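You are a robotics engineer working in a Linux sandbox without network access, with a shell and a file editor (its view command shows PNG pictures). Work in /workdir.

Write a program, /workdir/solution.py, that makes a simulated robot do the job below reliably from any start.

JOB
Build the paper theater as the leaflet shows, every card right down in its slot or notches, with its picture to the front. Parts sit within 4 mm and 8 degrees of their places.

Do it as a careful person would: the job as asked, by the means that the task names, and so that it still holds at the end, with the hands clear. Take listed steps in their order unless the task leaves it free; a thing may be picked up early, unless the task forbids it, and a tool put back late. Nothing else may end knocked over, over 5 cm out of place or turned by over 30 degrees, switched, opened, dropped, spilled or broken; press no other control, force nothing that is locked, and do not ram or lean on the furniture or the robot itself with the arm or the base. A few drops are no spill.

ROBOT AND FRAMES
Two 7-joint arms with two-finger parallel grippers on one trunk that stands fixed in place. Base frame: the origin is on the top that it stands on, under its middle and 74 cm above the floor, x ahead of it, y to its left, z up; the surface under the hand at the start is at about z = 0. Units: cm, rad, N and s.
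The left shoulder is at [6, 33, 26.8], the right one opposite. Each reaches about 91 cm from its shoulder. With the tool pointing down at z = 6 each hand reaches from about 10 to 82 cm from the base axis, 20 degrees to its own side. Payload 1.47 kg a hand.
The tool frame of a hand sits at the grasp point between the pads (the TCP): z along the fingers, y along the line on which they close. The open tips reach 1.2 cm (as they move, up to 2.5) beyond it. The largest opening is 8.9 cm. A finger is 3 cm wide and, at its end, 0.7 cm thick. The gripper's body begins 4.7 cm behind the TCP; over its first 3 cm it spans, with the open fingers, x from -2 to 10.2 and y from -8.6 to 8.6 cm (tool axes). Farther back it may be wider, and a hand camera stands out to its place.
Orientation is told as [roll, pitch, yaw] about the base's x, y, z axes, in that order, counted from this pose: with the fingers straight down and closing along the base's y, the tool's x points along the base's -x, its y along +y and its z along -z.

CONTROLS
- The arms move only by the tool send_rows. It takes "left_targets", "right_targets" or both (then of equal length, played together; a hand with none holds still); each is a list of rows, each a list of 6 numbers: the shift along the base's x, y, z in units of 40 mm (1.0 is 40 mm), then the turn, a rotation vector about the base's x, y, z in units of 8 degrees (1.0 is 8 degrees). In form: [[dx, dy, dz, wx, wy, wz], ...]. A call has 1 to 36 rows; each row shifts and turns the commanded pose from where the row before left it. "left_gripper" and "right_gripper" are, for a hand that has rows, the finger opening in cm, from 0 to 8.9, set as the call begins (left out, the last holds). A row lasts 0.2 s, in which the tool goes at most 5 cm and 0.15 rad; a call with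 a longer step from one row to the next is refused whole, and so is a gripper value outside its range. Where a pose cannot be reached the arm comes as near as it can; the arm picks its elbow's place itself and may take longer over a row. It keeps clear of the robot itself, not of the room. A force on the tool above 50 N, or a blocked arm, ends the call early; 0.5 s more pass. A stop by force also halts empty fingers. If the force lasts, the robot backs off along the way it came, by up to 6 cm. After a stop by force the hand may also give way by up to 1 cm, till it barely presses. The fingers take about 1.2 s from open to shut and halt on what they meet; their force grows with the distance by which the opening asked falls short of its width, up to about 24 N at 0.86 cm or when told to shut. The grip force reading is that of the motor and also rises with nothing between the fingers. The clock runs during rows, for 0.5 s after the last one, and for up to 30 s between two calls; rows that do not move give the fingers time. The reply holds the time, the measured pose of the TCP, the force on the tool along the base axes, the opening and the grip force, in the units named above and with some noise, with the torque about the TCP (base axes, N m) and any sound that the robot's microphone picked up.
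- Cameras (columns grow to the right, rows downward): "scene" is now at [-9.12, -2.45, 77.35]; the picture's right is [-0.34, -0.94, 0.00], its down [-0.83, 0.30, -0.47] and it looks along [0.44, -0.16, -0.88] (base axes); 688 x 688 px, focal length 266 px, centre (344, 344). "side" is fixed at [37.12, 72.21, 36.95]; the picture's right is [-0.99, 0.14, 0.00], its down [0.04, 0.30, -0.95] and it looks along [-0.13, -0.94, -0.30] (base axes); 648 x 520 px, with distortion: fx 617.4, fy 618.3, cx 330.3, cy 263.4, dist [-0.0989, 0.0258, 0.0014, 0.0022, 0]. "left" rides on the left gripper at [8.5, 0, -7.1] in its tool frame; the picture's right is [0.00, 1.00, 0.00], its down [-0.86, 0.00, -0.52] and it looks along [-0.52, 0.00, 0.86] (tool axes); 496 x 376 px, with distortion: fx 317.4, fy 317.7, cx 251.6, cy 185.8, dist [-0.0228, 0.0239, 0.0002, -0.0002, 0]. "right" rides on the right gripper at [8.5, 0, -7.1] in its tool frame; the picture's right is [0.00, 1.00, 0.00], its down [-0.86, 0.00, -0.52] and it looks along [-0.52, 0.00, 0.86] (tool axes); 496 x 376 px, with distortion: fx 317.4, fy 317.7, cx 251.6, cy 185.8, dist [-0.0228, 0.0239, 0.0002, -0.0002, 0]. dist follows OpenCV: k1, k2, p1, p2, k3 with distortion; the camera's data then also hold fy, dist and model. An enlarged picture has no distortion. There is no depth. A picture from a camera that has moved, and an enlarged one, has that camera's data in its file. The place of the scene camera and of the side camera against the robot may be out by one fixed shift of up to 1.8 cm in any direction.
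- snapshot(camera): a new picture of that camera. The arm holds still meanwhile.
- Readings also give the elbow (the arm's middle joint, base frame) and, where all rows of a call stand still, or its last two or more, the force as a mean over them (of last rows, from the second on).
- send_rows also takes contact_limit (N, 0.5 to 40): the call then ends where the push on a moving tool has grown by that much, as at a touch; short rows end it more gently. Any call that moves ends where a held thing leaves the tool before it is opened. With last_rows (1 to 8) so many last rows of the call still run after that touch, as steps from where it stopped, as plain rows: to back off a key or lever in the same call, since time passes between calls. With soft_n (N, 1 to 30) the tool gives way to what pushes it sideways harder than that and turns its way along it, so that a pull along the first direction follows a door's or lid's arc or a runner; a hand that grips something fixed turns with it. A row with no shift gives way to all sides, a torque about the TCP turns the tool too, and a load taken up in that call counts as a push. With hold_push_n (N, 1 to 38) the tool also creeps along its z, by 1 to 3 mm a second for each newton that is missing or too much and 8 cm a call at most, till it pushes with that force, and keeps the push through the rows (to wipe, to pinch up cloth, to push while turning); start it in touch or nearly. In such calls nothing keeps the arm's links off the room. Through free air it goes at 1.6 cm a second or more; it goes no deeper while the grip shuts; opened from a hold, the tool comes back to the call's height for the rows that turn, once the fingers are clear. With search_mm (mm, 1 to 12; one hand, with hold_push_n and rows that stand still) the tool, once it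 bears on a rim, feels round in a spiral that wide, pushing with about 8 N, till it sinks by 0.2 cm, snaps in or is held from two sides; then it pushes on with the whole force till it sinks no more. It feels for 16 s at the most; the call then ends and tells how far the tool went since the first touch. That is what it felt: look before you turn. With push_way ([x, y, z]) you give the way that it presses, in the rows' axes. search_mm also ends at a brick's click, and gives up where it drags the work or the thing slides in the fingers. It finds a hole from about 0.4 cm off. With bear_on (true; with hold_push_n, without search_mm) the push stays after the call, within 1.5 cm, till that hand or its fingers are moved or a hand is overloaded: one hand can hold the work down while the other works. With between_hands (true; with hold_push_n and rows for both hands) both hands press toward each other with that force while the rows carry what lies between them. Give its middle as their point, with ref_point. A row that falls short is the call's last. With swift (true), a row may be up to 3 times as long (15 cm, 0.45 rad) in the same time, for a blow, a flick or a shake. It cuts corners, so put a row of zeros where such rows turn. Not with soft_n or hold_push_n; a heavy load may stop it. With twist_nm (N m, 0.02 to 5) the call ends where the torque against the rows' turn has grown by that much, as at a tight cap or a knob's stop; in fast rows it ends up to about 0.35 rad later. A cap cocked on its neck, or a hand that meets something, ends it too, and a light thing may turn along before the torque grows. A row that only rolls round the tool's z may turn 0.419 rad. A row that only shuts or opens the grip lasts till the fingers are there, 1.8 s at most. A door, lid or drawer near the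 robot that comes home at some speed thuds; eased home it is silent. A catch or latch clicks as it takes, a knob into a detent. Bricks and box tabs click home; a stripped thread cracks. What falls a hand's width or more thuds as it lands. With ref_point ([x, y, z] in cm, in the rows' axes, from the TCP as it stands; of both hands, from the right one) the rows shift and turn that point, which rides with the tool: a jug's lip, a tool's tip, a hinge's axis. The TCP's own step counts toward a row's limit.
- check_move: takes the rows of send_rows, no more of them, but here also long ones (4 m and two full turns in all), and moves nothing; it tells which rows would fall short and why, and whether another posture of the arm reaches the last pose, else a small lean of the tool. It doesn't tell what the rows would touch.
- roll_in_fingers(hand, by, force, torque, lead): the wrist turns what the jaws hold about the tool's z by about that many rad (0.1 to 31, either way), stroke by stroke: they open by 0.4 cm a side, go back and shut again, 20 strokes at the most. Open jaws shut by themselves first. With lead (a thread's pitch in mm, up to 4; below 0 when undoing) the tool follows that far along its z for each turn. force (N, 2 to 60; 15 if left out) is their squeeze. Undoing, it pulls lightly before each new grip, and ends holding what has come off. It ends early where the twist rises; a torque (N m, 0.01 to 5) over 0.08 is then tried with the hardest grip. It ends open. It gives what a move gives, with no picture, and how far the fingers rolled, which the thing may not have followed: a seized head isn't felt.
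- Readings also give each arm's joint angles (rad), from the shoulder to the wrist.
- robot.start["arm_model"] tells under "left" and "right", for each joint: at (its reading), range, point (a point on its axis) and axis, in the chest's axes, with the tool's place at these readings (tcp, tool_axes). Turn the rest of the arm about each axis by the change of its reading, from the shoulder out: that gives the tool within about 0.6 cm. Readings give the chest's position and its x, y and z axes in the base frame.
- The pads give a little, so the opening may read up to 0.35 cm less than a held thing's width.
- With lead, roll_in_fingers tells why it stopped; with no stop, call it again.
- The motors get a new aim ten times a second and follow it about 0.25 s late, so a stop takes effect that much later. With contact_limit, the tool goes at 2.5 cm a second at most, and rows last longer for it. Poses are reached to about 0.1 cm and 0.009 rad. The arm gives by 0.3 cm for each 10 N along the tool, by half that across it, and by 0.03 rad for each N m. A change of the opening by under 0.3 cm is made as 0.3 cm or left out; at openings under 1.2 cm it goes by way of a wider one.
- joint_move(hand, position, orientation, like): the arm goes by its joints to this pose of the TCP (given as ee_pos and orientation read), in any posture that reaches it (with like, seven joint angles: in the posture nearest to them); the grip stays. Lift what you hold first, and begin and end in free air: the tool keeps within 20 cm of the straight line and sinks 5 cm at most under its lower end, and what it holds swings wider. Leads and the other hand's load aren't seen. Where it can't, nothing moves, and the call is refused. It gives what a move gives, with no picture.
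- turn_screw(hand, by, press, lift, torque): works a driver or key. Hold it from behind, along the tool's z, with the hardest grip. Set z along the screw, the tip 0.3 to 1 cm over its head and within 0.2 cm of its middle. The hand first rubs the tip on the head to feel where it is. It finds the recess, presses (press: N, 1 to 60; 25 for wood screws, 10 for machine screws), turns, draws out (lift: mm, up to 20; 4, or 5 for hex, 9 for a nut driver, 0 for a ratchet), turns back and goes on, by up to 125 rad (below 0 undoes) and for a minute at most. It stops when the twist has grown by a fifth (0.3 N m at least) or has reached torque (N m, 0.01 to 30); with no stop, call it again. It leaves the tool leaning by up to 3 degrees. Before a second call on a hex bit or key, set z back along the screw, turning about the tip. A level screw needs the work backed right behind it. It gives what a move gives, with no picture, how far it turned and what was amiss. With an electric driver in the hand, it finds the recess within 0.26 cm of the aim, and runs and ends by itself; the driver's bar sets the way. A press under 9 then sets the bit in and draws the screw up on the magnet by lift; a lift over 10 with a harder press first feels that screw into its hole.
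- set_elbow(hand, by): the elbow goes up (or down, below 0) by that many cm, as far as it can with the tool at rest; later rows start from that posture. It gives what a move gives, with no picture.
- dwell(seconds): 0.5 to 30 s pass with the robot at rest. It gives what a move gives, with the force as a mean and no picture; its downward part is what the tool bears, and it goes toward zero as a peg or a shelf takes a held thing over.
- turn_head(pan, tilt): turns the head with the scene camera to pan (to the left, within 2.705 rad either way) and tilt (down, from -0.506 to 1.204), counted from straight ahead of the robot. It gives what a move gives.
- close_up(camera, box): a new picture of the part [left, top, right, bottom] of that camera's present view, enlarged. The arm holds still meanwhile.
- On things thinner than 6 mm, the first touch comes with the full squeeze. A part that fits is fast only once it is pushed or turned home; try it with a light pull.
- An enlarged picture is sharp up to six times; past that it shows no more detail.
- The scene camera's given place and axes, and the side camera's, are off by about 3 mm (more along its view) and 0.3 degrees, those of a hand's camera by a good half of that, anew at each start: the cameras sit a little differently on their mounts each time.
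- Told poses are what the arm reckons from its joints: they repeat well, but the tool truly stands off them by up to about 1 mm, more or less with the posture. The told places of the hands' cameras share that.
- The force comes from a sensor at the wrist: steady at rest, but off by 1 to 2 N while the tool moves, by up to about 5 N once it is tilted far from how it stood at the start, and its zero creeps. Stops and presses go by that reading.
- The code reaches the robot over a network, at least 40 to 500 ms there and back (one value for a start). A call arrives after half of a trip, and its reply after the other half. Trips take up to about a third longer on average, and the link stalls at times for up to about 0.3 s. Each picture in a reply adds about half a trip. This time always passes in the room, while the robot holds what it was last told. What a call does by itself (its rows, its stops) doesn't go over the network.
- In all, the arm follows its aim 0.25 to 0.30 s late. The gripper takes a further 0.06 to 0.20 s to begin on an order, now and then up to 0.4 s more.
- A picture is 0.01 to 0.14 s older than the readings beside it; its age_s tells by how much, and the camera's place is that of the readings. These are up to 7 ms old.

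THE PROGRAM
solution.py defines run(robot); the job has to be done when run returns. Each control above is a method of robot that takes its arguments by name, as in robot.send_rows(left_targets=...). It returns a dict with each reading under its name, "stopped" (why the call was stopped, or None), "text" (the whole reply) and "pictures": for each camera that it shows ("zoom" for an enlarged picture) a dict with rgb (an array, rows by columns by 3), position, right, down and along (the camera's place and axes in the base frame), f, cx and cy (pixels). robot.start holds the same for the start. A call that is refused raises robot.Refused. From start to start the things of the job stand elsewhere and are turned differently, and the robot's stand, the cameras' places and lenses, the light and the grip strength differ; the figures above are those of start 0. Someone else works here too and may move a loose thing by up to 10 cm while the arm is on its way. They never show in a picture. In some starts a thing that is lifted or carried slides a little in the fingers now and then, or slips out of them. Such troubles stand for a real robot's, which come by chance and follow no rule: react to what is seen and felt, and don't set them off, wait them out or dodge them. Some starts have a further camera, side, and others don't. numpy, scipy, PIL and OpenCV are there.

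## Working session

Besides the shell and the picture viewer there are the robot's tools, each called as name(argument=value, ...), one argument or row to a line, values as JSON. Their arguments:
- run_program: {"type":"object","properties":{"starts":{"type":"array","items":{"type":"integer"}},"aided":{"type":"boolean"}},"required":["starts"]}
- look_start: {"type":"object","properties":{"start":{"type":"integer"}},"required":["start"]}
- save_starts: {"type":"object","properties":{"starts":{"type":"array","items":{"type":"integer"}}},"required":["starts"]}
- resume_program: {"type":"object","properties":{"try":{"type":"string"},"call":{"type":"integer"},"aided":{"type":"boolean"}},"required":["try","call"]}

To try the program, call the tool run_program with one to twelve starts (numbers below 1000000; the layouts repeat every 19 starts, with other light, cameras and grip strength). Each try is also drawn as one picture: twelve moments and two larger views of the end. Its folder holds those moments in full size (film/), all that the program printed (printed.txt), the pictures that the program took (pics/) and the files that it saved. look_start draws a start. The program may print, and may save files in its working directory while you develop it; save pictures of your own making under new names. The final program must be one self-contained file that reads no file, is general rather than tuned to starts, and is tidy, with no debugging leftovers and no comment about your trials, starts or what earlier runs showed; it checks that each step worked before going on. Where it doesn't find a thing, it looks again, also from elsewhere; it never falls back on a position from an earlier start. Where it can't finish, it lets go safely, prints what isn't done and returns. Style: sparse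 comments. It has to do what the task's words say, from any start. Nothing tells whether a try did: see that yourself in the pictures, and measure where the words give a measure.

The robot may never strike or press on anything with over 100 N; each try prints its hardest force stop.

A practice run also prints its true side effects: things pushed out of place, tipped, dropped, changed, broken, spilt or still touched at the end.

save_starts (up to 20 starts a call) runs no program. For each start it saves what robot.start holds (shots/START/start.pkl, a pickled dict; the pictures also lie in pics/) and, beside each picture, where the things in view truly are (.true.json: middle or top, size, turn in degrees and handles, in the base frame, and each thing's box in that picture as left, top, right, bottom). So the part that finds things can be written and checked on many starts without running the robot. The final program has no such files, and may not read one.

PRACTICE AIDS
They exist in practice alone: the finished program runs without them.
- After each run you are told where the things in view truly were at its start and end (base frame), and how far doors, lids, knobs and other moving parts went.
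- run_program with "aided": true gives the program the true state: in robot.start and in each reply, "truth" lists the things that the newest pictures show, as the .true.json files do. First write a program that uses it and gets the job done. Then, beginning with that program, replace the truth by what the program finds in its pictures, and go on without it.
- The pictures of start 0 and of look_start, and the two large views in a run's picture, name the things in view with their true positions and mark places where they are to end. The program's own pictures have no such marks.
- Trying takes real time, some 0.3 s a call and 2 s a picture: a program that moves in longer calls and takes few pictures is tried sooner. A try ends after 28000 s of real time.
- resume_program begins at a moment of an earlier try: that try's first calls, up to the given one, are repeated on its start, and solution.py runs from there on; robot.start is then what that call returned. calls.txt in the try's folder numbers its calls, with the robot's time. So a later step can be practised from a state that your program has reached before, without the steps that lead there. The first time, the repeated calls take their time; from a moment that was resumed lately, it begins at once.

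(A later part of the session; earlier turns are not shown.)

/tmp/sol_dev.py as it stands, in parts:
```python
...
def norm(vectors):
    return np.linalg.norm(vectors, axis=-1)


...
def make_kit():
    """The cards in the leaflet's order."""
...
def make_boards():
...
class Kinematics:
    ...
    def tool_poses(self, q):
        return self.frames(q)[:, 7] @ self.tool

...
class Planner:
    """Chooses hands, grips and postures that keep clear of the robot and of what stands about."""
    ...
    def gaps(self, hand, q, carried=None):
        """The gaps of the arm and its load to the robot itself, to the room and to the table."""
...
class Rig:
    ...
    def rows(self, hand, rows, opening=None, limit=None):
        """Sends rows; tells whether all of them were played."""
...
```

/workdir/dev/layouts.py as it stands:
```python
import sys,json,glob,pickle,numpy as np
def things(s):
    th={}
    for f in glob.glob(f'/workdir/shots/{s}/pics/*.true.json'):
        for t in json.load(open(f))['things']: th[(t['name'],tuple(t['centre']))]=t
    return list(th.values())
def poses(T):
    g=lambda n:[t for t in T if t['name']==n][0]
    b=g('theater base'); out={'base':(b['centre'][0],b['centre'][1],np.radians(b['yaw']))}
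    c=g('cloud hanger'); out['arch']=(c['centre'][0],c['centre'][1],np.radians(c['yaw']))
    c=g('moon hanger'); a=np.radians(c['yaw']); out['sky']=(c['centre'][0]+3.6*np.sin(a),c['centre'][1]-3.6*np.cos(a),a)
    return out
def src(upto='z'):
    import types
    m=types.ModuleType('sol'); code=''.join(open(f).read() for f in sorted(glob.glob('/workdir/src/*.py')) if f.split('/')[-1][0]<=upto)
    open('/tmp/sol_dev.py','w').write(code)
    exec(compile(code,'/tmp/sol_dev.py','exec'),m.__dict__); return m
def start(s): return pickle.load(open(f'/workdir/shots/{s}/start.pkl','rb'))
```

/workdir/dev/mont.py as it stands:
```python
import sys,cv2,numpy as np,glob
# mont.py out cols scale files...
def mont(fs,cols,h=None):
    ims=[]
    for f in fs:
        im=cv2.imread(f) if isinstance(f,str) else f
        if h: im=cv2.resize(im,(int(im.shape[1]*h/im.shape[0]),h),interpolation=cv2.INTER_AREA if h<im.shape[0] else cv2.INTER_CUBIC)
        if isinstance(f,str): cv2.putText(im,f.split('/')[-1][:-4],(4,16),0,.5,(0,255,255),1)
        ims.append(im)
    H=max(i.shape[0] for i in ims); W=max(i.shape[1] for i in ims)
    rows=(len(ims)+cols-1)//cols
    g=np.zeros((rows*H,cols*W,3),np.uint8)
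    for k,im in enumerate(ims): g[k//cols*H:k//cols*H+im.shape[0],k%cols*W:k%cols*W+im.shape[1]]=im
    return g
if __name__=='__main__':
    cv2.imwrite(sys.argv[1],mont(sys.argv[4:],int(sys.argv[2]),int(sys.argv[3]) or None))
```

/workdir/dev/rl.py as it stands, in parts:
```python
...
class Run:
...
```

```bash
cd /workdir && cat src/c_vision.py; cat dev/wrap.py dev/mk.py dev/rl.py dev/brief.sh
```

```text
# ---------------------------------------------------------------- pictures

WOOD = np.array([2.5, -1.5, -0.25], np.float32)
DARK = np.full(3, -0.4, np.float32)
MOUTH = 0.195
CARD_PLANE = turn(x=np.pi / 2)


class View:
    """A picture, its camera, and the parts of it that known things hide."""

    def __init__(self, picture):
        self.rgb = picture["rgb"].astype(np.float32)
        self.pose = np.eye(4)
        self.pose[:3] = np.column_stack([picture[key] for key in ("right", "down", "along", "position")])
        self.focal = np.array([picture["f"], picture.get("fy", picture["f"])])
        self.centre = np.array([picture["cx"], picture["cy"]]) - 0.5
        self.lens = picture.get("dist", np.zeros(5))
        self.clear = np.pad(np.ones(np.subtract(self.rgb.shape[:2], 4), np.uint8), 2)

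    def project(self, points):
        local = apply(inverse(self.pose), points)
        flat = np.clip(local[..., :2] / np.maximum(local[..., 2:], 0.1), -4, 4)
        k1, k2, p1, p2, _ = self.lens
        square = (flat ** 2).sum(-1, keepdims=True)
        bent = flat * (1 + k1 * square + k2 * square ** 2 + 2 * (flat @ (p2, p1))[..., None]) + square * (p2, p1)
        return bent * self.focal + self.centre

    def sample(self, points):
        """The colours at a grid of points, and which of them are in plain sight."""
        pixels = self.project(points).astype(np.float32)
        return (cv2.remap(self.rgb, pixels, None, cv2.INTER_LINEAR),
                cv2.remap(self.clear, pixels, None, cv2.INTER_NEAREST) > 0)

    def eye(self, pose):
        """The camera's place in another frame."""
        return apply(inverse(pose), self.pose[:3, 3])

    def pixel(self, pose):
        return norm(self.eye(pose)) / self.focal[0]

    def behind(self, solids):
        """This view without the parts that convex solids hide."""
        view = copy.copy(self)
        view.clear = self.clear.copy()
        if len(solids):
            for pixels in np.clip(self.project(np.array(solids)), -3000, 3000).astype(np.int32):
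                hull = cv2.convexHull(pixels)
                cv2.fillConvexPoly(view.clear, hull, 0)
                cv2.polylines(view.clear, [hull], True, 0, 4)
        return view


def finger_solids(tool, opening):
    return [apply(tool, corners(box)) for box in hand_boxes(opening)[:14]]


def card_solids(card, pose, floor=0.0, lean=0.02):
    """Convex pieces that cover a card above a height, with room for a slight lean."""
    solids = np.array([corners((a, b, -1, 1, max(low, floor), high)) for a, b, low, high in card.strips if high > floor])
    solids[..., 1] *= HALF_THICK + lean * solids[..., 2]
    return list(apply(pose, solids))


def tint_share(view, card, pose):
    """How much of a card's face shows the card's main hue, and how much of the face is in sight."""
    colours, clear = view.sample(apply(pose, card.inside[card.inside[:, 2] > 0.3 * card.height])[None])
    hue, saturation, _ = cv2.cvtColor(colours / 255, cv2.COLOR_RGB2HSV)[0].T
    alike = (np.abs(wrap(np.radians(hue - card.hue))) < deg(22)) & (saturation > 0.15)
    return (alike & clear[0]).sum() / (clear.sum() + 1), clear.mean()


Edges = namedtuple("Edges", "points normals")
Fit = namedtuple("Fit", "pose quality count")


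def flat_edges(loops, z, step, margin=0.0):
    points, normals = outline_samples(loops, step, margin)
    return Edges(np.insert(points, 2, z, axis=1), np.insert(normals, 2, 0, axis=1))


def joined(parts):
    return Edges(*(np.vstack(column) for column in zip(*parts)))


def chosen(edges, which):
    return Edges(edges.points[which], edges.normals[which])


def facing(edges, eye):
    """How squarely the side faces at these edges are turned to the eye."""
    sight = eye - edges.points
    return (sight * edges.normals).sum(1) / norm(sight)


def board_edges(board, eye):
    """A board's outline and its slots' rims; the normals point away from the wood."""
    a, b = board.half_size
    outline = flat_edges([[(-a, -b), (a, -b), (a, b), (-a, b)]], board.top, 0.6, 0.8)
    side_shows = facing(outline, eye)
    outline.points[side_shows > 0.3, 2] = 0
    outline = chosen(outline, (side_shows < 0.03) | (side_shows > 0.3))
    rims = [[(u - half + 0.07, v - MOUTH), (u - half + 0.07, v + MOUTH),
             (u + half - 0.07, v + MOUTH), (u + half - 0.07, v - MOUTH)] for u, v, half in board.slots]
    return joined([outline, flat_edges(rims, board.top, 0.7, 0.15)])


def card_edges(card, eye):
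    """A card's outline in its own plane: that of the near face, and of the far one where it shows."""
    edges = flat_edges(card.loops, math.copysign(HALF_THICK, eye[2]), 0.08 * math.sqrt(card.half_width + card.height), 0.06)
    far = chosen(edges, facing(edges, eye) > 0.35)
    return joined([edges, Edges(far.points * (1, 1, -1), far.normals)])


def top_edges(card):
    """Both rims of a card's upper cut edge, in the card's own frame."""
    points, normals = outline_samples(card.loops[:1], 0.2, 0.06)
    points = points[(normals[:, 1] > 0.5) & (points[:, 1] > 0.5 * card.height)]
    return joined([Edges(upright(points, side * HALF_THICK), np.tile((0.0, side, 0), (len(points), 1))) for side in (-1, 1)])


def finger_edges():
    """A finger's outline from outside: x across it, y from its tip toward the wrist."""
    pad = flat_edges([[(-1.6, 0), (1.6, 0), (1.6, 4), (-1.6, 4)]], 0, 0.15, 0.35)
    link = flat_edges([[(-1.4, 4.3), (1.4, 4.3), (1.4, 6.8), (-1.4, 6.8)]], 0.5, 0.3)
    return joined([chosen(pad, pad.normals[:, 1] < 0.5), chosen(link, np.abs(link.normals[:, 0]) > 0.5)])


def edge_strength(view, pose, edges, offsets, inside, blur=1.0):
    """How sharply the colour changes at offsets along the normals; inside is the colour that must fall."""
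    points = apply(pose, edges.points[:, None] + offsets[:, None] * edges.normals[:, None])
    along = (np.cross(edges.normals, (0, 0, 0.08)) @ pose[:3, :3].T)[:, None]
    colours, clear = view.sample(points)
    colours = (colours + view.sample(points + along)[0] + view.sample(points - along)[0]) / 3
    pixel = view.pixel(pose) / (offsets[1] - offsets[0])
    width = max(0.7 * pixel, blur)
    slope = gaussian_filter1d(colours, width, axis=1, order=1, mode="nearest") * math.hypot(width, pixel)
    level = (colours[clear].mean() if clear.any() else 0) + 30
    return (norm(slope) if inside is None else -slope @ inside) / (0.06 * level) * clear, clear


def levers(edges, eye):
    """How far each edge seems to move along its normal for small shifts and turns of its frame."""
    sight = eye - edges.points
    normals = edges.normals.copy()
    normals[:, 2] = -(normals * sight).sum(1) / sight[:, 2]
    return np.hstack([normals, np.cross(edges.points, normals)])


def nudge(move):
    return shift(*move[:3]) @ turn(*move[3:])


def vote(view, pose, edges, inside, reach, swing):
    """The pose, within a reach and a swing in the edges' plane, at which most of them show."""
    lever = levers(edges, view.eye(pose))[:, [0, 1, 5]]
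    arm = np.abs(lever[:, 2]).max()
    grain = max(reach, swing * arm / 1.5) / 12
    count = math.ceil((1.5 * reach + swing * arm) / (grain / 2)) + 2
    strength, clear = edge_strength(view, pose, edges, np.arange(-count, count + 1) * grain / 2, inside, 1.5)
    strength = maximum_filter1d(np.tanh(strength / 2.5), 3, axis=1)
    strength = np.where(clear, strength, strength[clear].mean() if clear.any() else 0)
    spans = [np.linspace(-span, span, 1 + 2 * math.ceil(span * scale / grain))
             for span, scale in ((reach, 1), (reach, 1), (swing, arm))]
    moves = np.stack(np.meshgrid(*spans), -1).reshape(-1, 3)
    places = np.rint(moves @ lever.T / (grain / 2)).astype(int) + count
    scores = strength[np.arange(len(lever)), places].sum(1) - norm(moves * (1, 1, arm)) / reach
    return pose @ planar(*moves[scores.argmax()])


def nearest_edges(view, pose, edges, inside, reach):
    """The edges in sight, how far off their places they show, and which of them show at all."""
    offsets = np.linspace(-1.25 * reach, 1.25 * reach, 41)
    strength, clear = edge_strength(view, pose, edges, offsets, inside)
    seen = clear.all(1)
    strength = strength[seen]
    peaks = (strength[:, 1:-1] > strength[:, :-2]) & (strength[:, 1:-1] >= strength[:, 2:])
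    best = (peaks * strength[:, 1:-1] * short_of((offsets[1:-1] / (1.3 * reach)) ** 2, 1)).argmax(1)
    rows = np.arange(len(best))
    before, at, after = (strength[rows, best + k] for k in range(3))
    between = np.clip(0.5 * (before - after) / np.minimum(before - 2 * at + after, -1e-6), -0.5, 0.5)
    off = offsets[best + 1] + between * (offsets[1] - offsets[0])
    return chosen(edges, seen), off, peaks[rows, best] & (at > 0.45) & (np.abs(off) < reach)


def robust_solve(lever, off, scale, prior, so_far):
    """Least squares in which outliers count for little and the whole move is pulled toward zero."""
    move = np.zeros(lever.shape[1])
    pull = 1 / np.square(prior)
    for _ in range(6):
        weights = 1 / (scale ** 2 + (off - lever @ move) ** 2)
        move = np.linalg.solve((lever.T * weights) @ lever + np.diag(pull), lever.T @ (weights * off) - pull * so_far)
    return move


def refine(view, pose, edges, inside, prior):
    """Fits edges closely; the quality is the share of those in sight that show at their places."""
    slack = 0.1 + 0.5 * view.pixel(pose)
    total = np.zeros(6)
    for reach in (2.2 * slack, 1.6 * slack, 1.4 * slack):
        seen, off, shows = nearest_edges(view, pose, edges, inside, reach)
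        lever = levers(seen, view.eye(pose))
        move = robust_solve(lever[shows], off[shows], 0.4 * reach, prior, total)
        total += move
        pose = pose @ nudge(move)
    good = shows & (np.abs(off - lever @ move) < slack)
    across = np.abs(seen.normals[:, 0]) > 0.7
    return Fit(pose, min((good[part].sum() + 2) / (part.sum() + 2) for part in (across, ~across)), good.sum())


def fit_board(view, board, pose, cards, reach):
    """Fits a board near a pose; cards are (card, pose on the board) for those that stand on it."""
    def without_cards(at):
        return view.behind([solid for card, local in cards
                            for solid in card_solids(card, at @ local, board.top - local[2, 3])])

    while reach > 0.3:
        pose = vote(without_cards(pose), pose, board_edges(board, view.eye(pose)), WOOD, reach, reach / 14)
        reach /= 4
    height = 0.001 * view.eye(pose)[2] if view.eye(pose)[2] < 60 else 0.5
    fit = refine(without_cards(pose), pose, board_edges(board, view.eye(pose)), WOOD, (0.1, 0.1, height, 1e-4, 1e-4, 0.01))
    return fit._replace(pose=planar(*fit.pose[:2, 3], yaw_of(fit.pose)))


def fit_card(view, card, pose, reach, swing, depth=0.3, lean=1e-4):
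    """Fits a card's outline, mainly within the plane in which it is expected."""
    middle = shift(y=card.height / 2)
    plane = pose @ CARD_PLANE
    edges = card_edges(card, view.eye(plane))
    about_middle = edges._replace(points=edges.points - middle[:3, 3])
    while reach > 0.2:
        plane = vote(view, plane @ middle, about_middle, None, reach, swing) @ inverse(middle)
        reach, swing = reach / 3.5, swing / 3.5
    fit = refine(view, plane, edges, None, (0.3, 0.3, depth, lean, 1e-4, 0.05))
    return fit._replace(pose=fit.pose @ inverse(CARD_PLANE))


def camera_fix(views, board, pose):
    """From views of a bare board all round: the camera's error on its mount, the board's pose, the scatter."""
    fix, total = np.eye(4), np.zeros(12)
    prior = np.repeat([0.25, 0.003, 1, 1e-4], 3)
    prior[8], prior[11] = 1e-3, 0.1
    for reach in (0.9, 0.5, 0.3, 0.2, 0.2):
        rows, offs, seen_count = [], [], 0
        for told in views:
            view = copy.copy(told)
            view.pose = told.pose @ fix
            seen, off, shows = nearest_edges(view, pose, board_edges(board, view.eye(pose)), WOOD, reach)
            lever = levers(seen, view.eye(pose))[shows]
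            to_camera = inverse(view.pose) @ pose
            normals = lever[:, :3] @ to_camera[:3, :3].T
            rows.append(np.hstack([-normals, -np.cross(apply(to_camera, seen.points[shows]), normals), lever]))
            offs.append(off[shows])
            seen_count += len(off)
        rows, offs = np.vstack(rows), np.concatenate(offs)
        move = robust_solve(rows, offs, 0.4 * reach, prior, total)
        total += move
        fix, pose = fix @ nudge(move[:6]), pose @ nudge(move[6:])
    good = np.abs(offs - rows @ move) < 0.12
    return fix, Fit(planar(*pose[:2, 3], yaw_of(pose)), good.sum() / (seen_count + 1), good.sum())


def board_guesses(view, board, middle, span, count):
    """Poses round a middle at which a patch of wood of a board's size shows."""
    cell, half = 0.5, 30
    x, y = (centre + np.arange(-extent, extent + cell, cell) for centre, extent in zip(middle, np.add(span, half * cell)))
    colours, clear = view.sample(np.stack(np.broadcast_arrays(x[None], y[:, None], board.top), -1))
    red, blue = colours[..., 0], colours[..., 2]
    wood = (np.clip(((red - blue) / (red + blue + 5) - 0.14) / 0.06, -1, 1) * clear).astype(np.float32)
    grid = np.stack(np.meshgrid(*[np.arange(-half, half + 1) * cell] * 2), -1)
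    yaws = np.radians(np.arange(0, 180, 5))
    scores = []
    for yaw in yaws:
        out = (np.abs(grid @ turn(z=yaw)[:2, :2]) - board.half_size).max(-1)
        template = 0.3 * (out < 0) + 0.7 * ((out < 0) & (out > -2)) - 1.0 * ((out > 0) & (out < 2))
        scores.append(cv2.matchTemplate(wood, (template / np.abs(template).sum()).astype(np.float32), cv2.TM_CCORR))
    scores = np.array(scores)
    for _ in range(count):
        k, row, column = np.unravel_index(scores.argmax(), scores.shape)
        if scores[k, row, column] < 0.2:
            return
        yield planar(x[column + half], y[row + half], yaws[k])
        scores[np.abs(wrap(2 * (yaws - yaws[k]))) < 1.2, max(row - 12, 0):row + 13, max(column - 12, 0):column + 13] = -1


# ======== development wrapper (not part of the final program)
import pickle, traceback, time, base64
np.set_printoptions(precision=3, suppress=True, linewidth=220)
DEV = dict(cards=None, resume=None, extra=None)
class Proxy:
    def __init__(s, robot):
        s._r = robot; s.start = robot.start; s.Refused = robot.Refused; s.log = []; s.t = 0; s.truth = {}; s.n = 0; s.npic = 0
    def __getattr__(s, name):
        def f(**k):
            s.n += 1
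            try: r = getattr(s._r, name)(**k)
            except s.Refused as e:
                print('   REFUSED', name, k, e); s.log.append((s.n, name, k, {'refused': str(e)})); raise
            s.t = r.get('t', s.t)
            s.npic += len(r.get('pictures') or {})
            slim = {a: b for a, b in r.items() if a != 'pictures'}
            slim['pictures'] = {c: {a: b for a, b in p.items() if a != 'rgb'} for c, p in (r.get('pictures') or {}).items()}
            s.log.append((s.n, name, k, slim))
            if r.get('stopped') and 'as much as was asked' not in r['stopped']: print('   STOP #%d' % s.n, name, r['stopped'][:200])
            for key in r:
                if 'sound' in key or 'hear' in key: print('   SOUND #%d' % s.n, key, r[key])
            return r
        return f
def fp(p): return '(%.2f %.2f %.2f°)' % (p[0, 3], p[1, 3], math.degrees(yaw_of(p)))
def wrap_method(cls, name, after):
    orig = getattr(cls, name)
    def f(self, *a, **k):
        try: r = orig(self, *a, **k)
        except Exception as e:
            print('   ! #%d %s: %s %s' % (PX.n, name, type(e).__name__, e)); raise
        if after: after(self, r, *a, **k)
        return r
    setattr(cls, name, f)
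_fit_board, _fit_card, _camera_fix = fit_board, fit_card, camera_fix
LAST = {}; FITS = []
def fit_board(view, board, pose, cards, reach):
    r = _fit_board(view, board, pose, cards, reach); LAST['b'] = (r, inverse(pose) @ r.pose, reach)
    FITS.append(('board', PX.npic, [k for k, b in BD.boards.items() if b is board][0], view.pose, pose, [(c.name, l) for c, l in cards], reach, tuple(r), np.packbits(view.clear))); return r
def fit_card(view, card, pose, *a, **k):
    r = _fit_card(view, card, pose, *a, **k); LAST['c'] = r
    FITS.append(('card', PX.npic, card.name, view.pose, pose, a, k, tuple(r), np.packbits(view.clear))); return r
def camera_fix(*a):
    r = _camera_fix(*a); print('  camera_fix', r[0][:3, 3], rotvec(r[0]) * 1000, fp(r[1].pose), 'q%.2f n%d' % r[1][1:]); return r
def _look(self, r, hand, board, *a, **k):
    f, d, reach = LAST['b']; print('  #%d look %s q%.2f n%d reach %g d%s' % (PX.n, fp(board.pose), f.quality, f.count, reach, fp(d)))
def _show(self, r, *a):
    d = inverse(LAST['hold']) @ self.hold; print('  #%d show q%.2f d' % (PX.n, LAST['c'].quality), d[[0, 2], 3], '%.2f°' % math.degrees(rotvec(d)[1]), 'head', self.head_error[self.hand])
def _plan(self, p, card, *a):
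    LAST['hold'] = p.hold; t = inverse(p.hold)
    print('== %s #%d t%.0f %s cost %.1f lean %.0f u %.1f' % (card.name, PX.n, PX.t, p.hand, p.cost, math.degrees(math.atan2(-t[0, 2], -t[2, 2])), t[0, 3]))
    STATES[PX.n] = snapshot_state(BD)
STATES = {}
def snapshot_state(b):
    return pickle.dumps(dict(boards={k: v.pose for k, v in b.boards.items()}, cards=[(c.board, c.place) for c in b.cards], mount=b.mount_error, head=b.head_error,
        shows={h: [tuple(s) for s in v] for h, v in b.shows.items()}, headview={k: (v if k not in ('rgb', 'clear') else None) for k, v in b.rig.head.__dict__.items()}))
def restore_state(b, blob):
    d = pickle.loads(base64.b64decode(blob))
    for k, v in d['boards'].items(): b.boards[k].pose = v
    for c, (bo, pl) in zip(b.cards, d['cards']): c.board, c.place, c.home = bo, pl, bo == 'base'
    b.mount_error, b.head_error = d['mount'], d['head']; b.shows = {h: [Station(*s) for s in v] for h, v in d['shows'].items()}
    b.rig.head.__dict__.update({k: v for k, v in d['headview'].items() if v is not None})
_line = Rig.line
def line(self, hand, poses, pace=2.5, limit=None, rest=0):
    r = _line(self, hand, poses, pace, limit, rest)
    if pace < 0.3 or not r:
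        hold = BD.hold if BD.card is not None else np.eye(4)
        e = inverse(poses[-1] @ hold) @ self.tool(hand) @ hold
        print('    #%d line %s z%.2f err' % (PX.n, 'ok  ' if r else 'STOP', (self.tool(hand) @ hold)[2, 3]), np.round(e[:3, 3], 2), np.round(rotvec(e) * 1000), 'F', self.state[hand + '_ft_force'], self.opening(hand))
    return r
Rig.line = line
_swing = Rig.swing
def swing(self, hand, pose, posture):
    r = _swing(self, hand, pose, posture); d = self.joints(hand) - posture
    if np.abs(d).max() > 0.4: print('    #%d swing posture off' % PX.n, d)
    return r
Rig.swing = swing
wrap_method(Builder, 'look', _look); wrap_method(Builder, 'show', _show); wrap_method(Planner, 'plan', _plan)
wrap_method(Builder, 'search', lambda s, r, v, b: r and print('  #%d found' % PX.n, b.name, fp(b.pose)))
wrap_method(Builder, 'calibrate_head', lambda s, r, h: print('  head', h, s.head_error[h]))
wrap_method(Planner, 'route', lambda s, r, *a: len(r) > 1 and print('    detour'))
for _n in ('pick', 'place', 'calibrate_mount', 'find'): wrap_method(Builder, _n, None)
wrap_method(Builder, 'feed_in', lambda s, r, *a: print('  fed %.2f' % r))
wrap_method(Builder, 'press_home', lambda s, r, *a: print('  pressed %.2f' % r))
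wrap_method(Planner, 'press_plan', lambda s, r, *a: print('  press with', r[0], 'yaw %.0f cost %.1f' % (math.degrees(yaw_of(inverse(r[1]) @ TOOL_DOWN)), r[2].cost)))
def report(truth):
    b = [t for t in truth if t['name'] == 'theater base']
    if not b: return print('NO BASE IN TRUTH')
    pose = planar(*b[0]['centre'][:2], deg(b[0]['yaw'])); out = []; bad = 0
    mine = BD.boards['base'].pose
    if mine is not None and abs(wrap(yaw_of(mine) - yaw_of(pose))) < deg(0.7) and norm((mine - pose)[:2, 3]) < 0.15: pose = planar(*b[0]['centre'][:2], yaw_of(mine))
    for c in BD.cards:
        want = apply(c.seats[0], (0, 0, c.height / 2)); key = 'notched rail' if 'rail' in c.name else c.name
        ts = [t for t in truth if t['name'].startswith(key)]
        if not ts: out.append(c.name + ' ?'); continue
        t = min(ts, key=lambda t: norm(apply(inverse(pose), t['centre']) - want)); e = apply(inverse(pose), t['centre']) - want
        a = math.degrees(wrap(deg(t['yaw']) - yaw_of(pose @ c.seats[0]))); a = (a + 90) % 180 - 90 if 'rail' in c.name else a
        ok = norm(e) < 0.4 and abs(a) < 8 and t['tilt'] < 8; bad += not ok
        out.append('%s%s %.2f %.2f %.2f y%.0f t%d' % ('' if ok else 'BAD ', c.name.split()[0], *e, a, t['tilt']))
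    print('TRUTH bad=%d:' % bad, ' | '.join(out))
_init = Builder.__init__
def init(self, robot):
    global BD
    _init(self, robot); BD = self
    if DEV['resume']:
        restore_state(self, DEV['resume']); self.prepare = lambda: None
Builder.__init__ = init
_transfer = Builder.transfer
def transfer(self, card):
    if card.home or (DEV['cards'] is not None and self.cards.index(card) not in DEV['cards']): return
    r = _transfer(self, card); None
    if DEV['extra']: DEV['extra'](self, card)
    return r
Builder.transfer = transfer
_run = run
def run(robot):
    global PX
    PX = Proxy(robot)
    if DEV['resume'] and 'arm_model' not in robot.start: PX.start = {**pickle.loads(base64.b64decode(DEV['start'])), **{k: v for k, v in robot.start.items() if k != 'pictures'}}
    if DEV['resume']: PX.start = dict(PX.start); PX.start['pictures'] = {'scene': dict(rgb=np.zeros((688, 688, 3), np.uint8), right=[1,0,0], down=[0,1,0], along=[0,0,1], position=[0,0,0], f=1, cx=1, cy=1)}
    t0 = time.process_time()
    try: _run(PX)
    except Exception: traceback.print_exc(file=__import__('sys').stdout)
    finally:
        try:
            BD.head_view(apply(BD.boards['base'].pose, corners((-12, 12, -10, 10, 0, 17))), 'left')
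            if 'truth' in BD.rig.state: report(BD.rig.state['truth'])
        except Exception: traceback.print_exc(file=__import__('sys').stdout)
        print('END t%.0f calls %d pics %d cpu %.0f' % (PX.t, PX.n, PX.npic, time.process_time() - t0))
        pickle.dump(dict(log=PX.log, states=STATES, fits=FITS, start={k: v for k, v in PX.start.items() if k != 'pictures'}), open('log.pkl', 'wb'))
#!/usr/bin/env python3
# mk.py [final] [cards=0,1] [resume=run:call] [extra=file]
import sys,glob,pickle,base64
code=''.join(open(f).read() for f in sorted(glob.glob('/workdir/src/*.py')))
a=dict(x.split('=') if '=' in x else (x,1) for x in sys.argv[1:])
if 'final' not in a:
    code+=open('/workdir/dev/wrap.py').read()
    if 'cards' in a: code+="DEV['cards']=[%s]\n"%a['cards']
    if 'resume' in a:
        run,call=a['resume'].split(':'); d=pickle.load(open(glob.glob(f'/workdir/runs/{run}*/log.pkl')[0],'rb'))
        code+="DEV['resume']=%r\nDEV['start']=%r\n"%(base64.b64encode(d['states'][int(call)]),base64.b64encode(pickle.dumps({k:d['start'][k] for k in ('arm_model',)})))
    if 'extra' in a: code+=open(a['extra']).read()
compile(code,'solution.py','exec'); open('/workdir/solution.py','w').write(code); print(len(code.splitlines()),'lines')
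import sys,glob,pickle,cv2,numpy as np
sys.path.insert(0,'/workdir/dev')
from layouts import *
from mont import mont
np.set_printoptions(precision=3,suppress=True,linewidth=220)
class Run:
    def __init__(s,run):
        s.dir=glob.glob(f'/workdir/runs/{run}*')[0]; d=pickle.load(open(s.dir+'/log.pkl','rb')); s.__dict__.update(d)
        files=sorted(f for f in glob.glob(s.dir+'/pics/*.png') if not f.split('/')[-1].startswith('000_'))
        s.pics={}; s.call={}; i=0; s.reading={}; last=s.start
        for n,name,k,r in s.log:
            if 'left_ee_pos' in r: last=r
            for c,p in r.get('pictures',{}).items():
                i+=1; s.pics[i]=dict(p,file=files[i-1],cam=c,n=n); s.reading[i]=last
    def pic(s,i):
        p=s.pics[i]; return dict(p,rgb=cv2.imread(p['file'])[:,:,::-1].copy())
    def at(s,n): return [i for i,p in s.pics.items() if p['n']==n][0]
    def fitview(s,S,f):
        v=S.View(s.pic(f[1])); v.pose=f[3]; v.clear=np.unpackbits(f[-1])[:v.clear.size].reshape(v.clear.shape); return v
#!/bin/bash
# brief.sh run : the printed log without plain looks and tracebacks
grep -v -E '^\s+(File|return|try:|self\.|r = |~|\^|Builder|above|raise|if not|like)|look .*reach 0|^Traceback|^$' /workdir/runs/$1*/printed.txt | cut -c1-${2:-170}
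```

```bash
cd /workdir && ls runs; cat runs/009_start4/printed.txt | cut -c1-260 | tail -90
```

```text
002_start8
003_start8
004_start11
005_start11
006_start11
007_start11
008_start11
009_start0
009_start3
009_start4
009_start5
  #5 found theater base (15.21 -0.17 89.32°)
  #5 found holder with the night sky (26.95 -26.61 -79.22°)
  #17 found holder with the stage arch (27.62 27.89 -104.49°)
  camera_fix [-0.339  0.014  0.125] [ 1.749 -1.354 -0.237] (14.41 0.34 89.37°) q0.99 n1067
  head left [-0.622  0.631 -0.8  ]
  camera_fix [ 0.057  0.19  -0.456] [ 2.942 -0.769 -0.624] (14.35 0.31 89.53°) q0.99 n1082
  head right [-0.635  0.603 -0.812]
== night sky #50 t85 right cost 4.8 lean -0 u 0.0
  #53 look (26.11 -25.98 -78.95°) q1.00 n84 reach 1.5 d(-0.77 -0.70 0.27°)
  #55 look (26.10 -25.92 -79.04°) q1.00 n82 reach 0 d(-0.07 0.00 -0.09°)
  #62 show q0.99 d [0.134 0.053] -0.32° head [-0.557  0.602 -0.871]
  #65 look (14.38 0.37 89.61°) q1.00 n211 reach 0 d(0.06 -0.03 0.08°)
  #67 look (14.39 0.32 89.55°) q1.00 n232 reach 0 d(-0.05 -0.01 -0.06°)
    #68 line STOP z0.77 err [0.11 0.   0.37] [ 3. -2. -1.] F [0.1, -0.2, 0.1] 0.32
  fed 0.07
== hill #73 t137 left cost 16.0 lean 36 u 9.7
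  #77 look (27.56 27.56 -104.21°) q1.00 n106 reach 0 d(0.33 0.02 0.27°)
  #79 look (27.60 27.49 -104.35°) q1.00 n84 reach 0 d(0.06 0.07 -0.13°)
  #86 show q0.94 d [-0.119  0.156] 0.30° head [-0.456  0.629 -0.924]
    detour
   REFUSED joint_move {'hand': 'left', 'position': [10.867943582365996, 10.17876354715925, 25.078255879476927], 'orientation': [8.742416457430124e-08, 0.6230035372589251, 1.5628930759632131], 'like': [0.6465213516226516, -0.8630312315144325, 0.0512077218705258
   ! #88 place: Trouble joint_move was refused: it found no way there; nothing moved
  #90 found theater base (14.79 0.46 89.37°)
  #90 found holder with the night sky (26.36 -25.86 -79.23°)
  #90 found holder with the stage arch (27.89 27.73 -104.44°)
  #93 show q1.00 d [-0.119  0.098] 0.01° head [-0.56   0.63  -0.846]
    detour
   REFUSED joint_move {'hand': 'left', 'position': [11.294709748659145, 10.354244834119996, 25.085951421348952], 'orientation': [3.253352658383335e-07, 0.6280958501440752, 1.5597883068370517], 'like': [0.8169120036348175, -0.848973143520357, -0.044367757127930
   ! #95 place: Trouble joint_move was refused: it found no way there; nothing moved
    detour
  #98 found theater base (14.69 0.45 89.33°)
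  #98 found holder with the night sky (26.28 -25.89 -79.22°)
  #98 found holder with the stage arch (27.79 27.73 -104.46°)
  #101 show q1.00 d [ 0.122 -1.183] -8.30° head [-0.557  0.63  -0.848]
   ! #101 place: Trouble the hand does not reach the card's place
  #103 found theater base (14.67 0.45 89.31°)
  #103 found holder with the night sky (26.29 -25.89 -79.22°)
  #103 found holder with the stage arch (27.77 27.71 -104.47°)
  #106 show q0.97 d [ 0.498 -1.771] -12.50° head [-0.555  0.63  -0.85 ]
   ! #106 place: Trouble the hand does not reach the card's place
  #108 found theater base (14.67 0.45 89.32°)
  #108 found holder with the night sky (26.29 -25.88 -79.21°)
  #108 found holder with the stage arch (27.76 27.70 -104.46°)
  #111 show q1.00 d [ 1.142 -2.641] -19.06° head [-0.57   0.63  -0.838]
   ! #111 place: Trouble the hand does not reach the card's place
Traceback (most recent call last):
  File "solution.py", line 1347, in run
    try: _run(PX)
         ~~~~^^^^
  File "solution.py", line 1224, in run
    Builder(robot).build()
    ~~~~~~~~~~~~~~~~~~~~^^
  File "solution.py", line 1219, in build
    self.persist(self.transfer, card)
    ~~~~~~~~~~~~^^^^^^^^^^^^^^^^^^^^^
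  File "solution.py", line 1202, in persist
    return step(*arguments)
  File "solution.py", line 1336, in transfer
    r = _transfer(self, card); None
  File "solution.py", line 1192, in transfer
    self.place(self.plan.seat)
    ~~~~~~~~~~^^^^^^^^^^^^^^^^
  File "solution.py", line 1254, in f
    try: r = orig(self, *a, **k)
             ~~~~^^^^^^^^^^^^^^^
  File "solution.py", line 1152, in place
    raise Trouble("the hand does not reach the card's place")
<run_path>.Trouble: the hand does not reach the card's place
TRUTH bad=11: night -0.00 0.00 0.00 y0 t0 | BAD hill -5.09 -21.49 29.85 y-40 t63 | BAD pine -26.57 -14.45 -0.15 y-168 t0 | BAD cottage 21.05 -9.47 -0.15 y167 t0 | BAD hedgehog -20.61 -10.08 -0.20 y-168 t0 | BAD toadstool 27.59 -9.22 -0.24 y167 t0 | BAD fence -
END t209 calls 112 pics 35 cpu 14
```

```bash
cd /workdir && grep -n -B6 -A3 REFUSED runs/009_start5/printed.txt | cut -c1-420; cat dev/layouts.py; cat dev/t_plan.py
```

```text
100-  #264 look (37.49 -1.06 150.42°) q1.00 n32 reach 0 d(0.05 -0.00 0.09°)
101-    #265 line STOP z0.85 err [ 0.   -0.02  0.45] [-2. -3. -3.] F [-0.4, 0.0, 1.3] 0.28
102-  fed 0.15
103-== left rail #270 t634 right cost 1.2 lean 0 u -0.0
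104-  #274 look (32.42 27.42 -88.32°) q1.00 n261 reach 0 d(-0.00 -0.07 -0.31°)
105-  #276 look (32.42 27.34 -88.31°) q1.00 n101 reach 0 d(0.08 0.01 0.01°)
106:   REFUSED joint_move {'hand': 'right', 'position': [37.999999999999986, 4.440892098500626e-15, 41.999999999999986], 'orientation': [0.6630091591441324, 2.220446049250313e-16, 1.5707963267948966], 'like': [0.4877554766545887, 0.539036800000131, 0.1585338702124294, 0.8083725009205823, 0.4090334157817526, 2.306590931651454, 2.41570758438209]} it found no way there; nothing moved
107-   ! #281 show: Trouble joint_move was refused: it found no way there; nothing moved
108-  #283 found theater base (38.12 -1.03 150.17°)
109-  #283 found holder with the night sky (28.38 -29.23 -102.74°)
--
124-  #307 show q0.98 d [-0.163 -0.071] -0.15° head [ 0.914  0.22  -0.693]
125-  #310 look (37.39 -1.01 150.00°) q1.00 n61 reach 1.5 d(0.61 0.37 -0.06°)
126-  #312 look (37.44 -0.95 149.94°) q1.00 n87 reach 0 d(-0.01 -0.08 -0.06°)
127-    #313 line ok   z12.64 err [ 0.13 -0.06  0.44] [ 0.  0. -2.] F [-1.0, 0.3, 6.5] 0.28
128-  fed 0.14
129-== right rail #316 t756 left cost 1.5 lean -15 u -0.4
130:   REFUSED joint_move {'hand': 'left', 'position': [24.968697824908944, -28.029250095694046, 23.86768773969665], 'orientation': [-2.5111692725232615e-09, 0.2617993923531359, 1.3482420549468066], 'like': [1.1458530279734243, 0.4056085676628688, 0.09993281605595579, 1.5488037761398614, 0.11960809892128309, 0.9696662540206015, -0.6170823939753883]} it found no way there; nothing moved
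131-   ! #318 pick: Trouble joint_move was refused: it found no way there; nothing moved
132-  #319 found theater base (38.08 -1.01 150.07°)
133-  #319 found holder with the night sky (28.38 -29.23 -102.74°)
134-  #319 found holder with the stage arch (32.47 27.79 -88.14°)
135-== right rail #319 t760 left cost 1.5 lean -15 u -0.4
136:   REFUSED joint_move {'hand': 'left', 'position': [24.960598961146893, -28.019250283114538, 23.867687739833414], 'orientation': [-2.5029692762856826e-09, 0.26179939234191196, 1.3483898192033195], 'like': [1.1458579098575252, 0.4051512461982634, 0.10000013408973588, 1.5494853878974795, 0.11958525752368705, 0.9694102876759335, -0.6168634187417021]} it found no way there; nothing moved
137-   ! #320 pick: Trouble joint_move was refused: it found no way there; nothing moved
138-  #321 found theater base (38.09 -1.01 150.00°)
139-  #321 found holder with the night sky (28.37 -29.22 -102.76°)
140-  #321 found holder with the stage arch (32.47 27.79 -88.15°)
141-== right rail #321 t760 left cost 1.5 lean -15 u -0.4
142:   REFUSED joint_move {'hand': 'left', 'position': [24.955365920437906, -28.011280212257724, 23.867687739918495], 'orientation': [-2.4999682324278183e-09, 0.26179939233371896, 1.3480528072579854], 'like': [1.1458613126903323, 0.4048504475878375, 0.09999263595197581, 1.549913530122843, 0.11971609292341437, 0.9693331537205132, -0.6172609120505343]} it found no way there; nothing moved
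143-   ! #322 pick: Trouble joint_move was refused: it found no way there; nothing moved
144-  #323 found theater base (38.08 -1.00 149.97°)
145-  #323 found holder with the night sky (28.37 -29.22 -102.76°)
146-  #323 found holder with the stage arch (32.47 27.79 -88.16°)
147-== right rail #323 t760 left cost 1.5 lean -15 u -0.4
148:   REFUSED joint_move {'hand': 'left', 'position': [24.954626950600634, -28.01219816751068, 23.867687739910863], 'orientation': [-2.500438855967957e-09, 0.2617993923343358, 1.3480221715445873], 'like': [1.1458805634346148, 0.40487591437998793, 0.09998854154678279, 1.549875448743914, 0.1197183304694813, 0.9693480054953432, -0.617276704837366]} it found no way there; nothing moved
149-   ! #324 pick: Trouble joint_move was refused: it found no way there; nothing moved
150-  #325 found theater base (38.08 -1.01 150.00°)
151-  #325 found holder with the night sky (28.37 -29.22 -102.77°)
152-  #325 found holder with the stage arch (32.47 27.79 -88.16°)
153-== right rail #325 t760 left cost 1.5 lean -15 u -0.4
154:   REFUSED joint_move {'hand': 'left', 'position': [24.95147995621559, -28.00882343638189, 23.867687739951762], 'orientation': [-2.4986674951321675e-09, 0.26179939233057814, 1.347915480444894], 'like': [1.1458928308002987, 0.4047332260388961, 0.09999258695998231, 1.5500814784777017, 0.11975895859375474, 0.9692980406144366, -0.6173856451426538]} it found no way there; nothing moved
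155-   ! #326 pick: Trouble joint_move was refused: it found no way there; nothing moved
156-Traceback (most recent call last):
157-  File "solution.py", line 832, in call
import sys,json,glob,pickle,numpy as np
def things(s):
    th={}
    for f in glob.glob(f'/workdir/shots/{s}/pics/*.true.json'):
        for t in json.load(open(f))['things']: th[(t['name'],tuple(t['centre']))]=t
    return list(th.values())
def poses(T):
    g=lambda n:[t for t in T if t['name']==n][0]
    b=g('theater base'); out={'base':(b['centre'][0],b['centre'][1],np.radians(b['yaw']))}
    c=g('cloud hanger'); out['arch']=(c['centre'][0],c['centre'][1],np.radians(c['yaw']))
    c=g('moon hanger'); a=np.radians(c['yaw']); out['sky']=(c['centre'][0]+3.6*np.sin(a),c['centre'][1]-3.6*np.cos(a),a)
    return out
def src(upto='z'):
    import types
    m=types.ModuleType('sol'); code=''.join(open(f).read() for f in sorted(glob.glob('/workdir/src/*.py')) if f.split('/')[-1][0]<=upto)
    open('/tmp/sol_dev.py','w').write(code)
    exec(compile(code,'/tmp/sol_dev.py','exec'),m.__dict__); return m
def start(s): return pickle.load(open(f'/workdir/shots/{s}/start.pkl','rb'))
import sys,time; sys.path.insert(0,'/workdir/dev')
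from layouts import *
S=src('b'); np.set_printoptions(precision=2,suppress=True,linewidth=200)
for s in map(int,sys.argv[1:]):
    B=S.make_boards(); C=S.make_kit(); P=S.Planner(start(s),B,C)
    for k,v in poses(things(s)).items(): B[k].pose=S.planar(*v)
    t=time.time(); line=[]
    for c in C:
        try: p=P.plan(c)
        except S.Trouble as e: line.append(c.name+' FAIL'); c.board,c.place='base',c.seats[0]; continue
        tool=np.linalg.inv(p.hold); lean=np.degrees(np.arctan2(-tool[0,2],-tool[2,2]))
        if p.cost>4.5 or s==0:
            line.append('\n     %s %s cost %.1f pick %.1f place %.1f lean %.0f u %.1f camx %.0f gaps %.2f %.2f'%(c.name,p.hand,p.cost,p.pick.cost,p.place.cost,lean,tool[0,3],tool[0,0],P.card_gap(p.pick.low,S.pick_opening(c),c),P.card_gap(p.place.low,.8,c)))
        else: line.append('%s%s%.0f'%(c.name[:2],p.hand[0].upper(),lean))
        c.board,c.place='base',p.seat
    print(s,'%.0fs'%(time.time()-t),' '.join(sorted(line,key=lambda l:l[0]=='\n')),flush=True)
```

```bash
cd /workdir && export OMP_NUM_THREADS=1 OPENBLAS_NUM_THREADS=1 && cat > dev/t_jm.py <<'E'
import sys; sys.path.insert(0,'/workdir/dev')
from rl import *
S=src('b'); rows=[]
for run in sys.argv[1:]:
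    R=Run(run); B=S.make_boards(); P=S.Planner(R.start,B,S.make_kit()); last=R.start
    for n,name,k,r in R.log:
        if name=='joint_move':
            h=k['hand']; a=np.array(last[h+'_joint angles']); b=np.array(k['like']); arm=P.arms[h]
            q=np.linspace(a,b,41); p=arm.tool_poses(q)[:,:3,3]; d=p[-1]-p[0]; s=np.clip((p-p[0])@d/(d@d+1e-9),0,1)
            dev=S.norm(p-p[0]-s[:,None]*d).max(); sink=min(p[0,2],p[-1,2])-p[:,2].min(); body=P.gaps(h,q)[0].min()
            got=np.array(r[h+'_joint angles']) if 'refused' not in r else b*np.nan
            rows.append((dev,run,n,h,'REF' if 'refused' in r else 'ok',sink,body,np.abs(b-a).max(),np.abs(got-b).max(),r.get('t',0)-last.get('t',0),a,b))
        if 'left_ee_pos' in r: last=r
print(len(rows))
for r in sorted(rows,key=lambda r:-r[0]):
    if r[0]>13 or r[4]=='REF' or r[5]>3.5 or r[6]<0.5 or r[8]>0.3: print('dev %.1f %s #%d %s %s sink %.1f body %.1f dq %.1f off %.2f dt %.1f'%r[:10], *(r[10:] if r[4]=='REF' else ()))
E
python3 dev/t_jm.py 009_start0 009_start3 009_start4 009_start5 006_start11 005_start11
```

```text
Traceback (most recent call last):
  File "/workdir/dev/t_jm.py", line 5, in <module>
    R=Run(run); B=S.make_boards(); P=S.Planner(R.start,B,S.make_kit()); last=R.start
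  File "/workdir/dev/rl.py", line 8, in __init__
    s.dir=glob.glob(f'/workdir/runs/{run}*')[0]; d=pickle.load(open(s.dir+'/log.pkl','rb')); s.__dict__.update(d)
                                                                                             ~~~~~~~~~~~~~~~~~^^^
ValueError: dictionary update sequence element #0 has length 4; 2 is required
```

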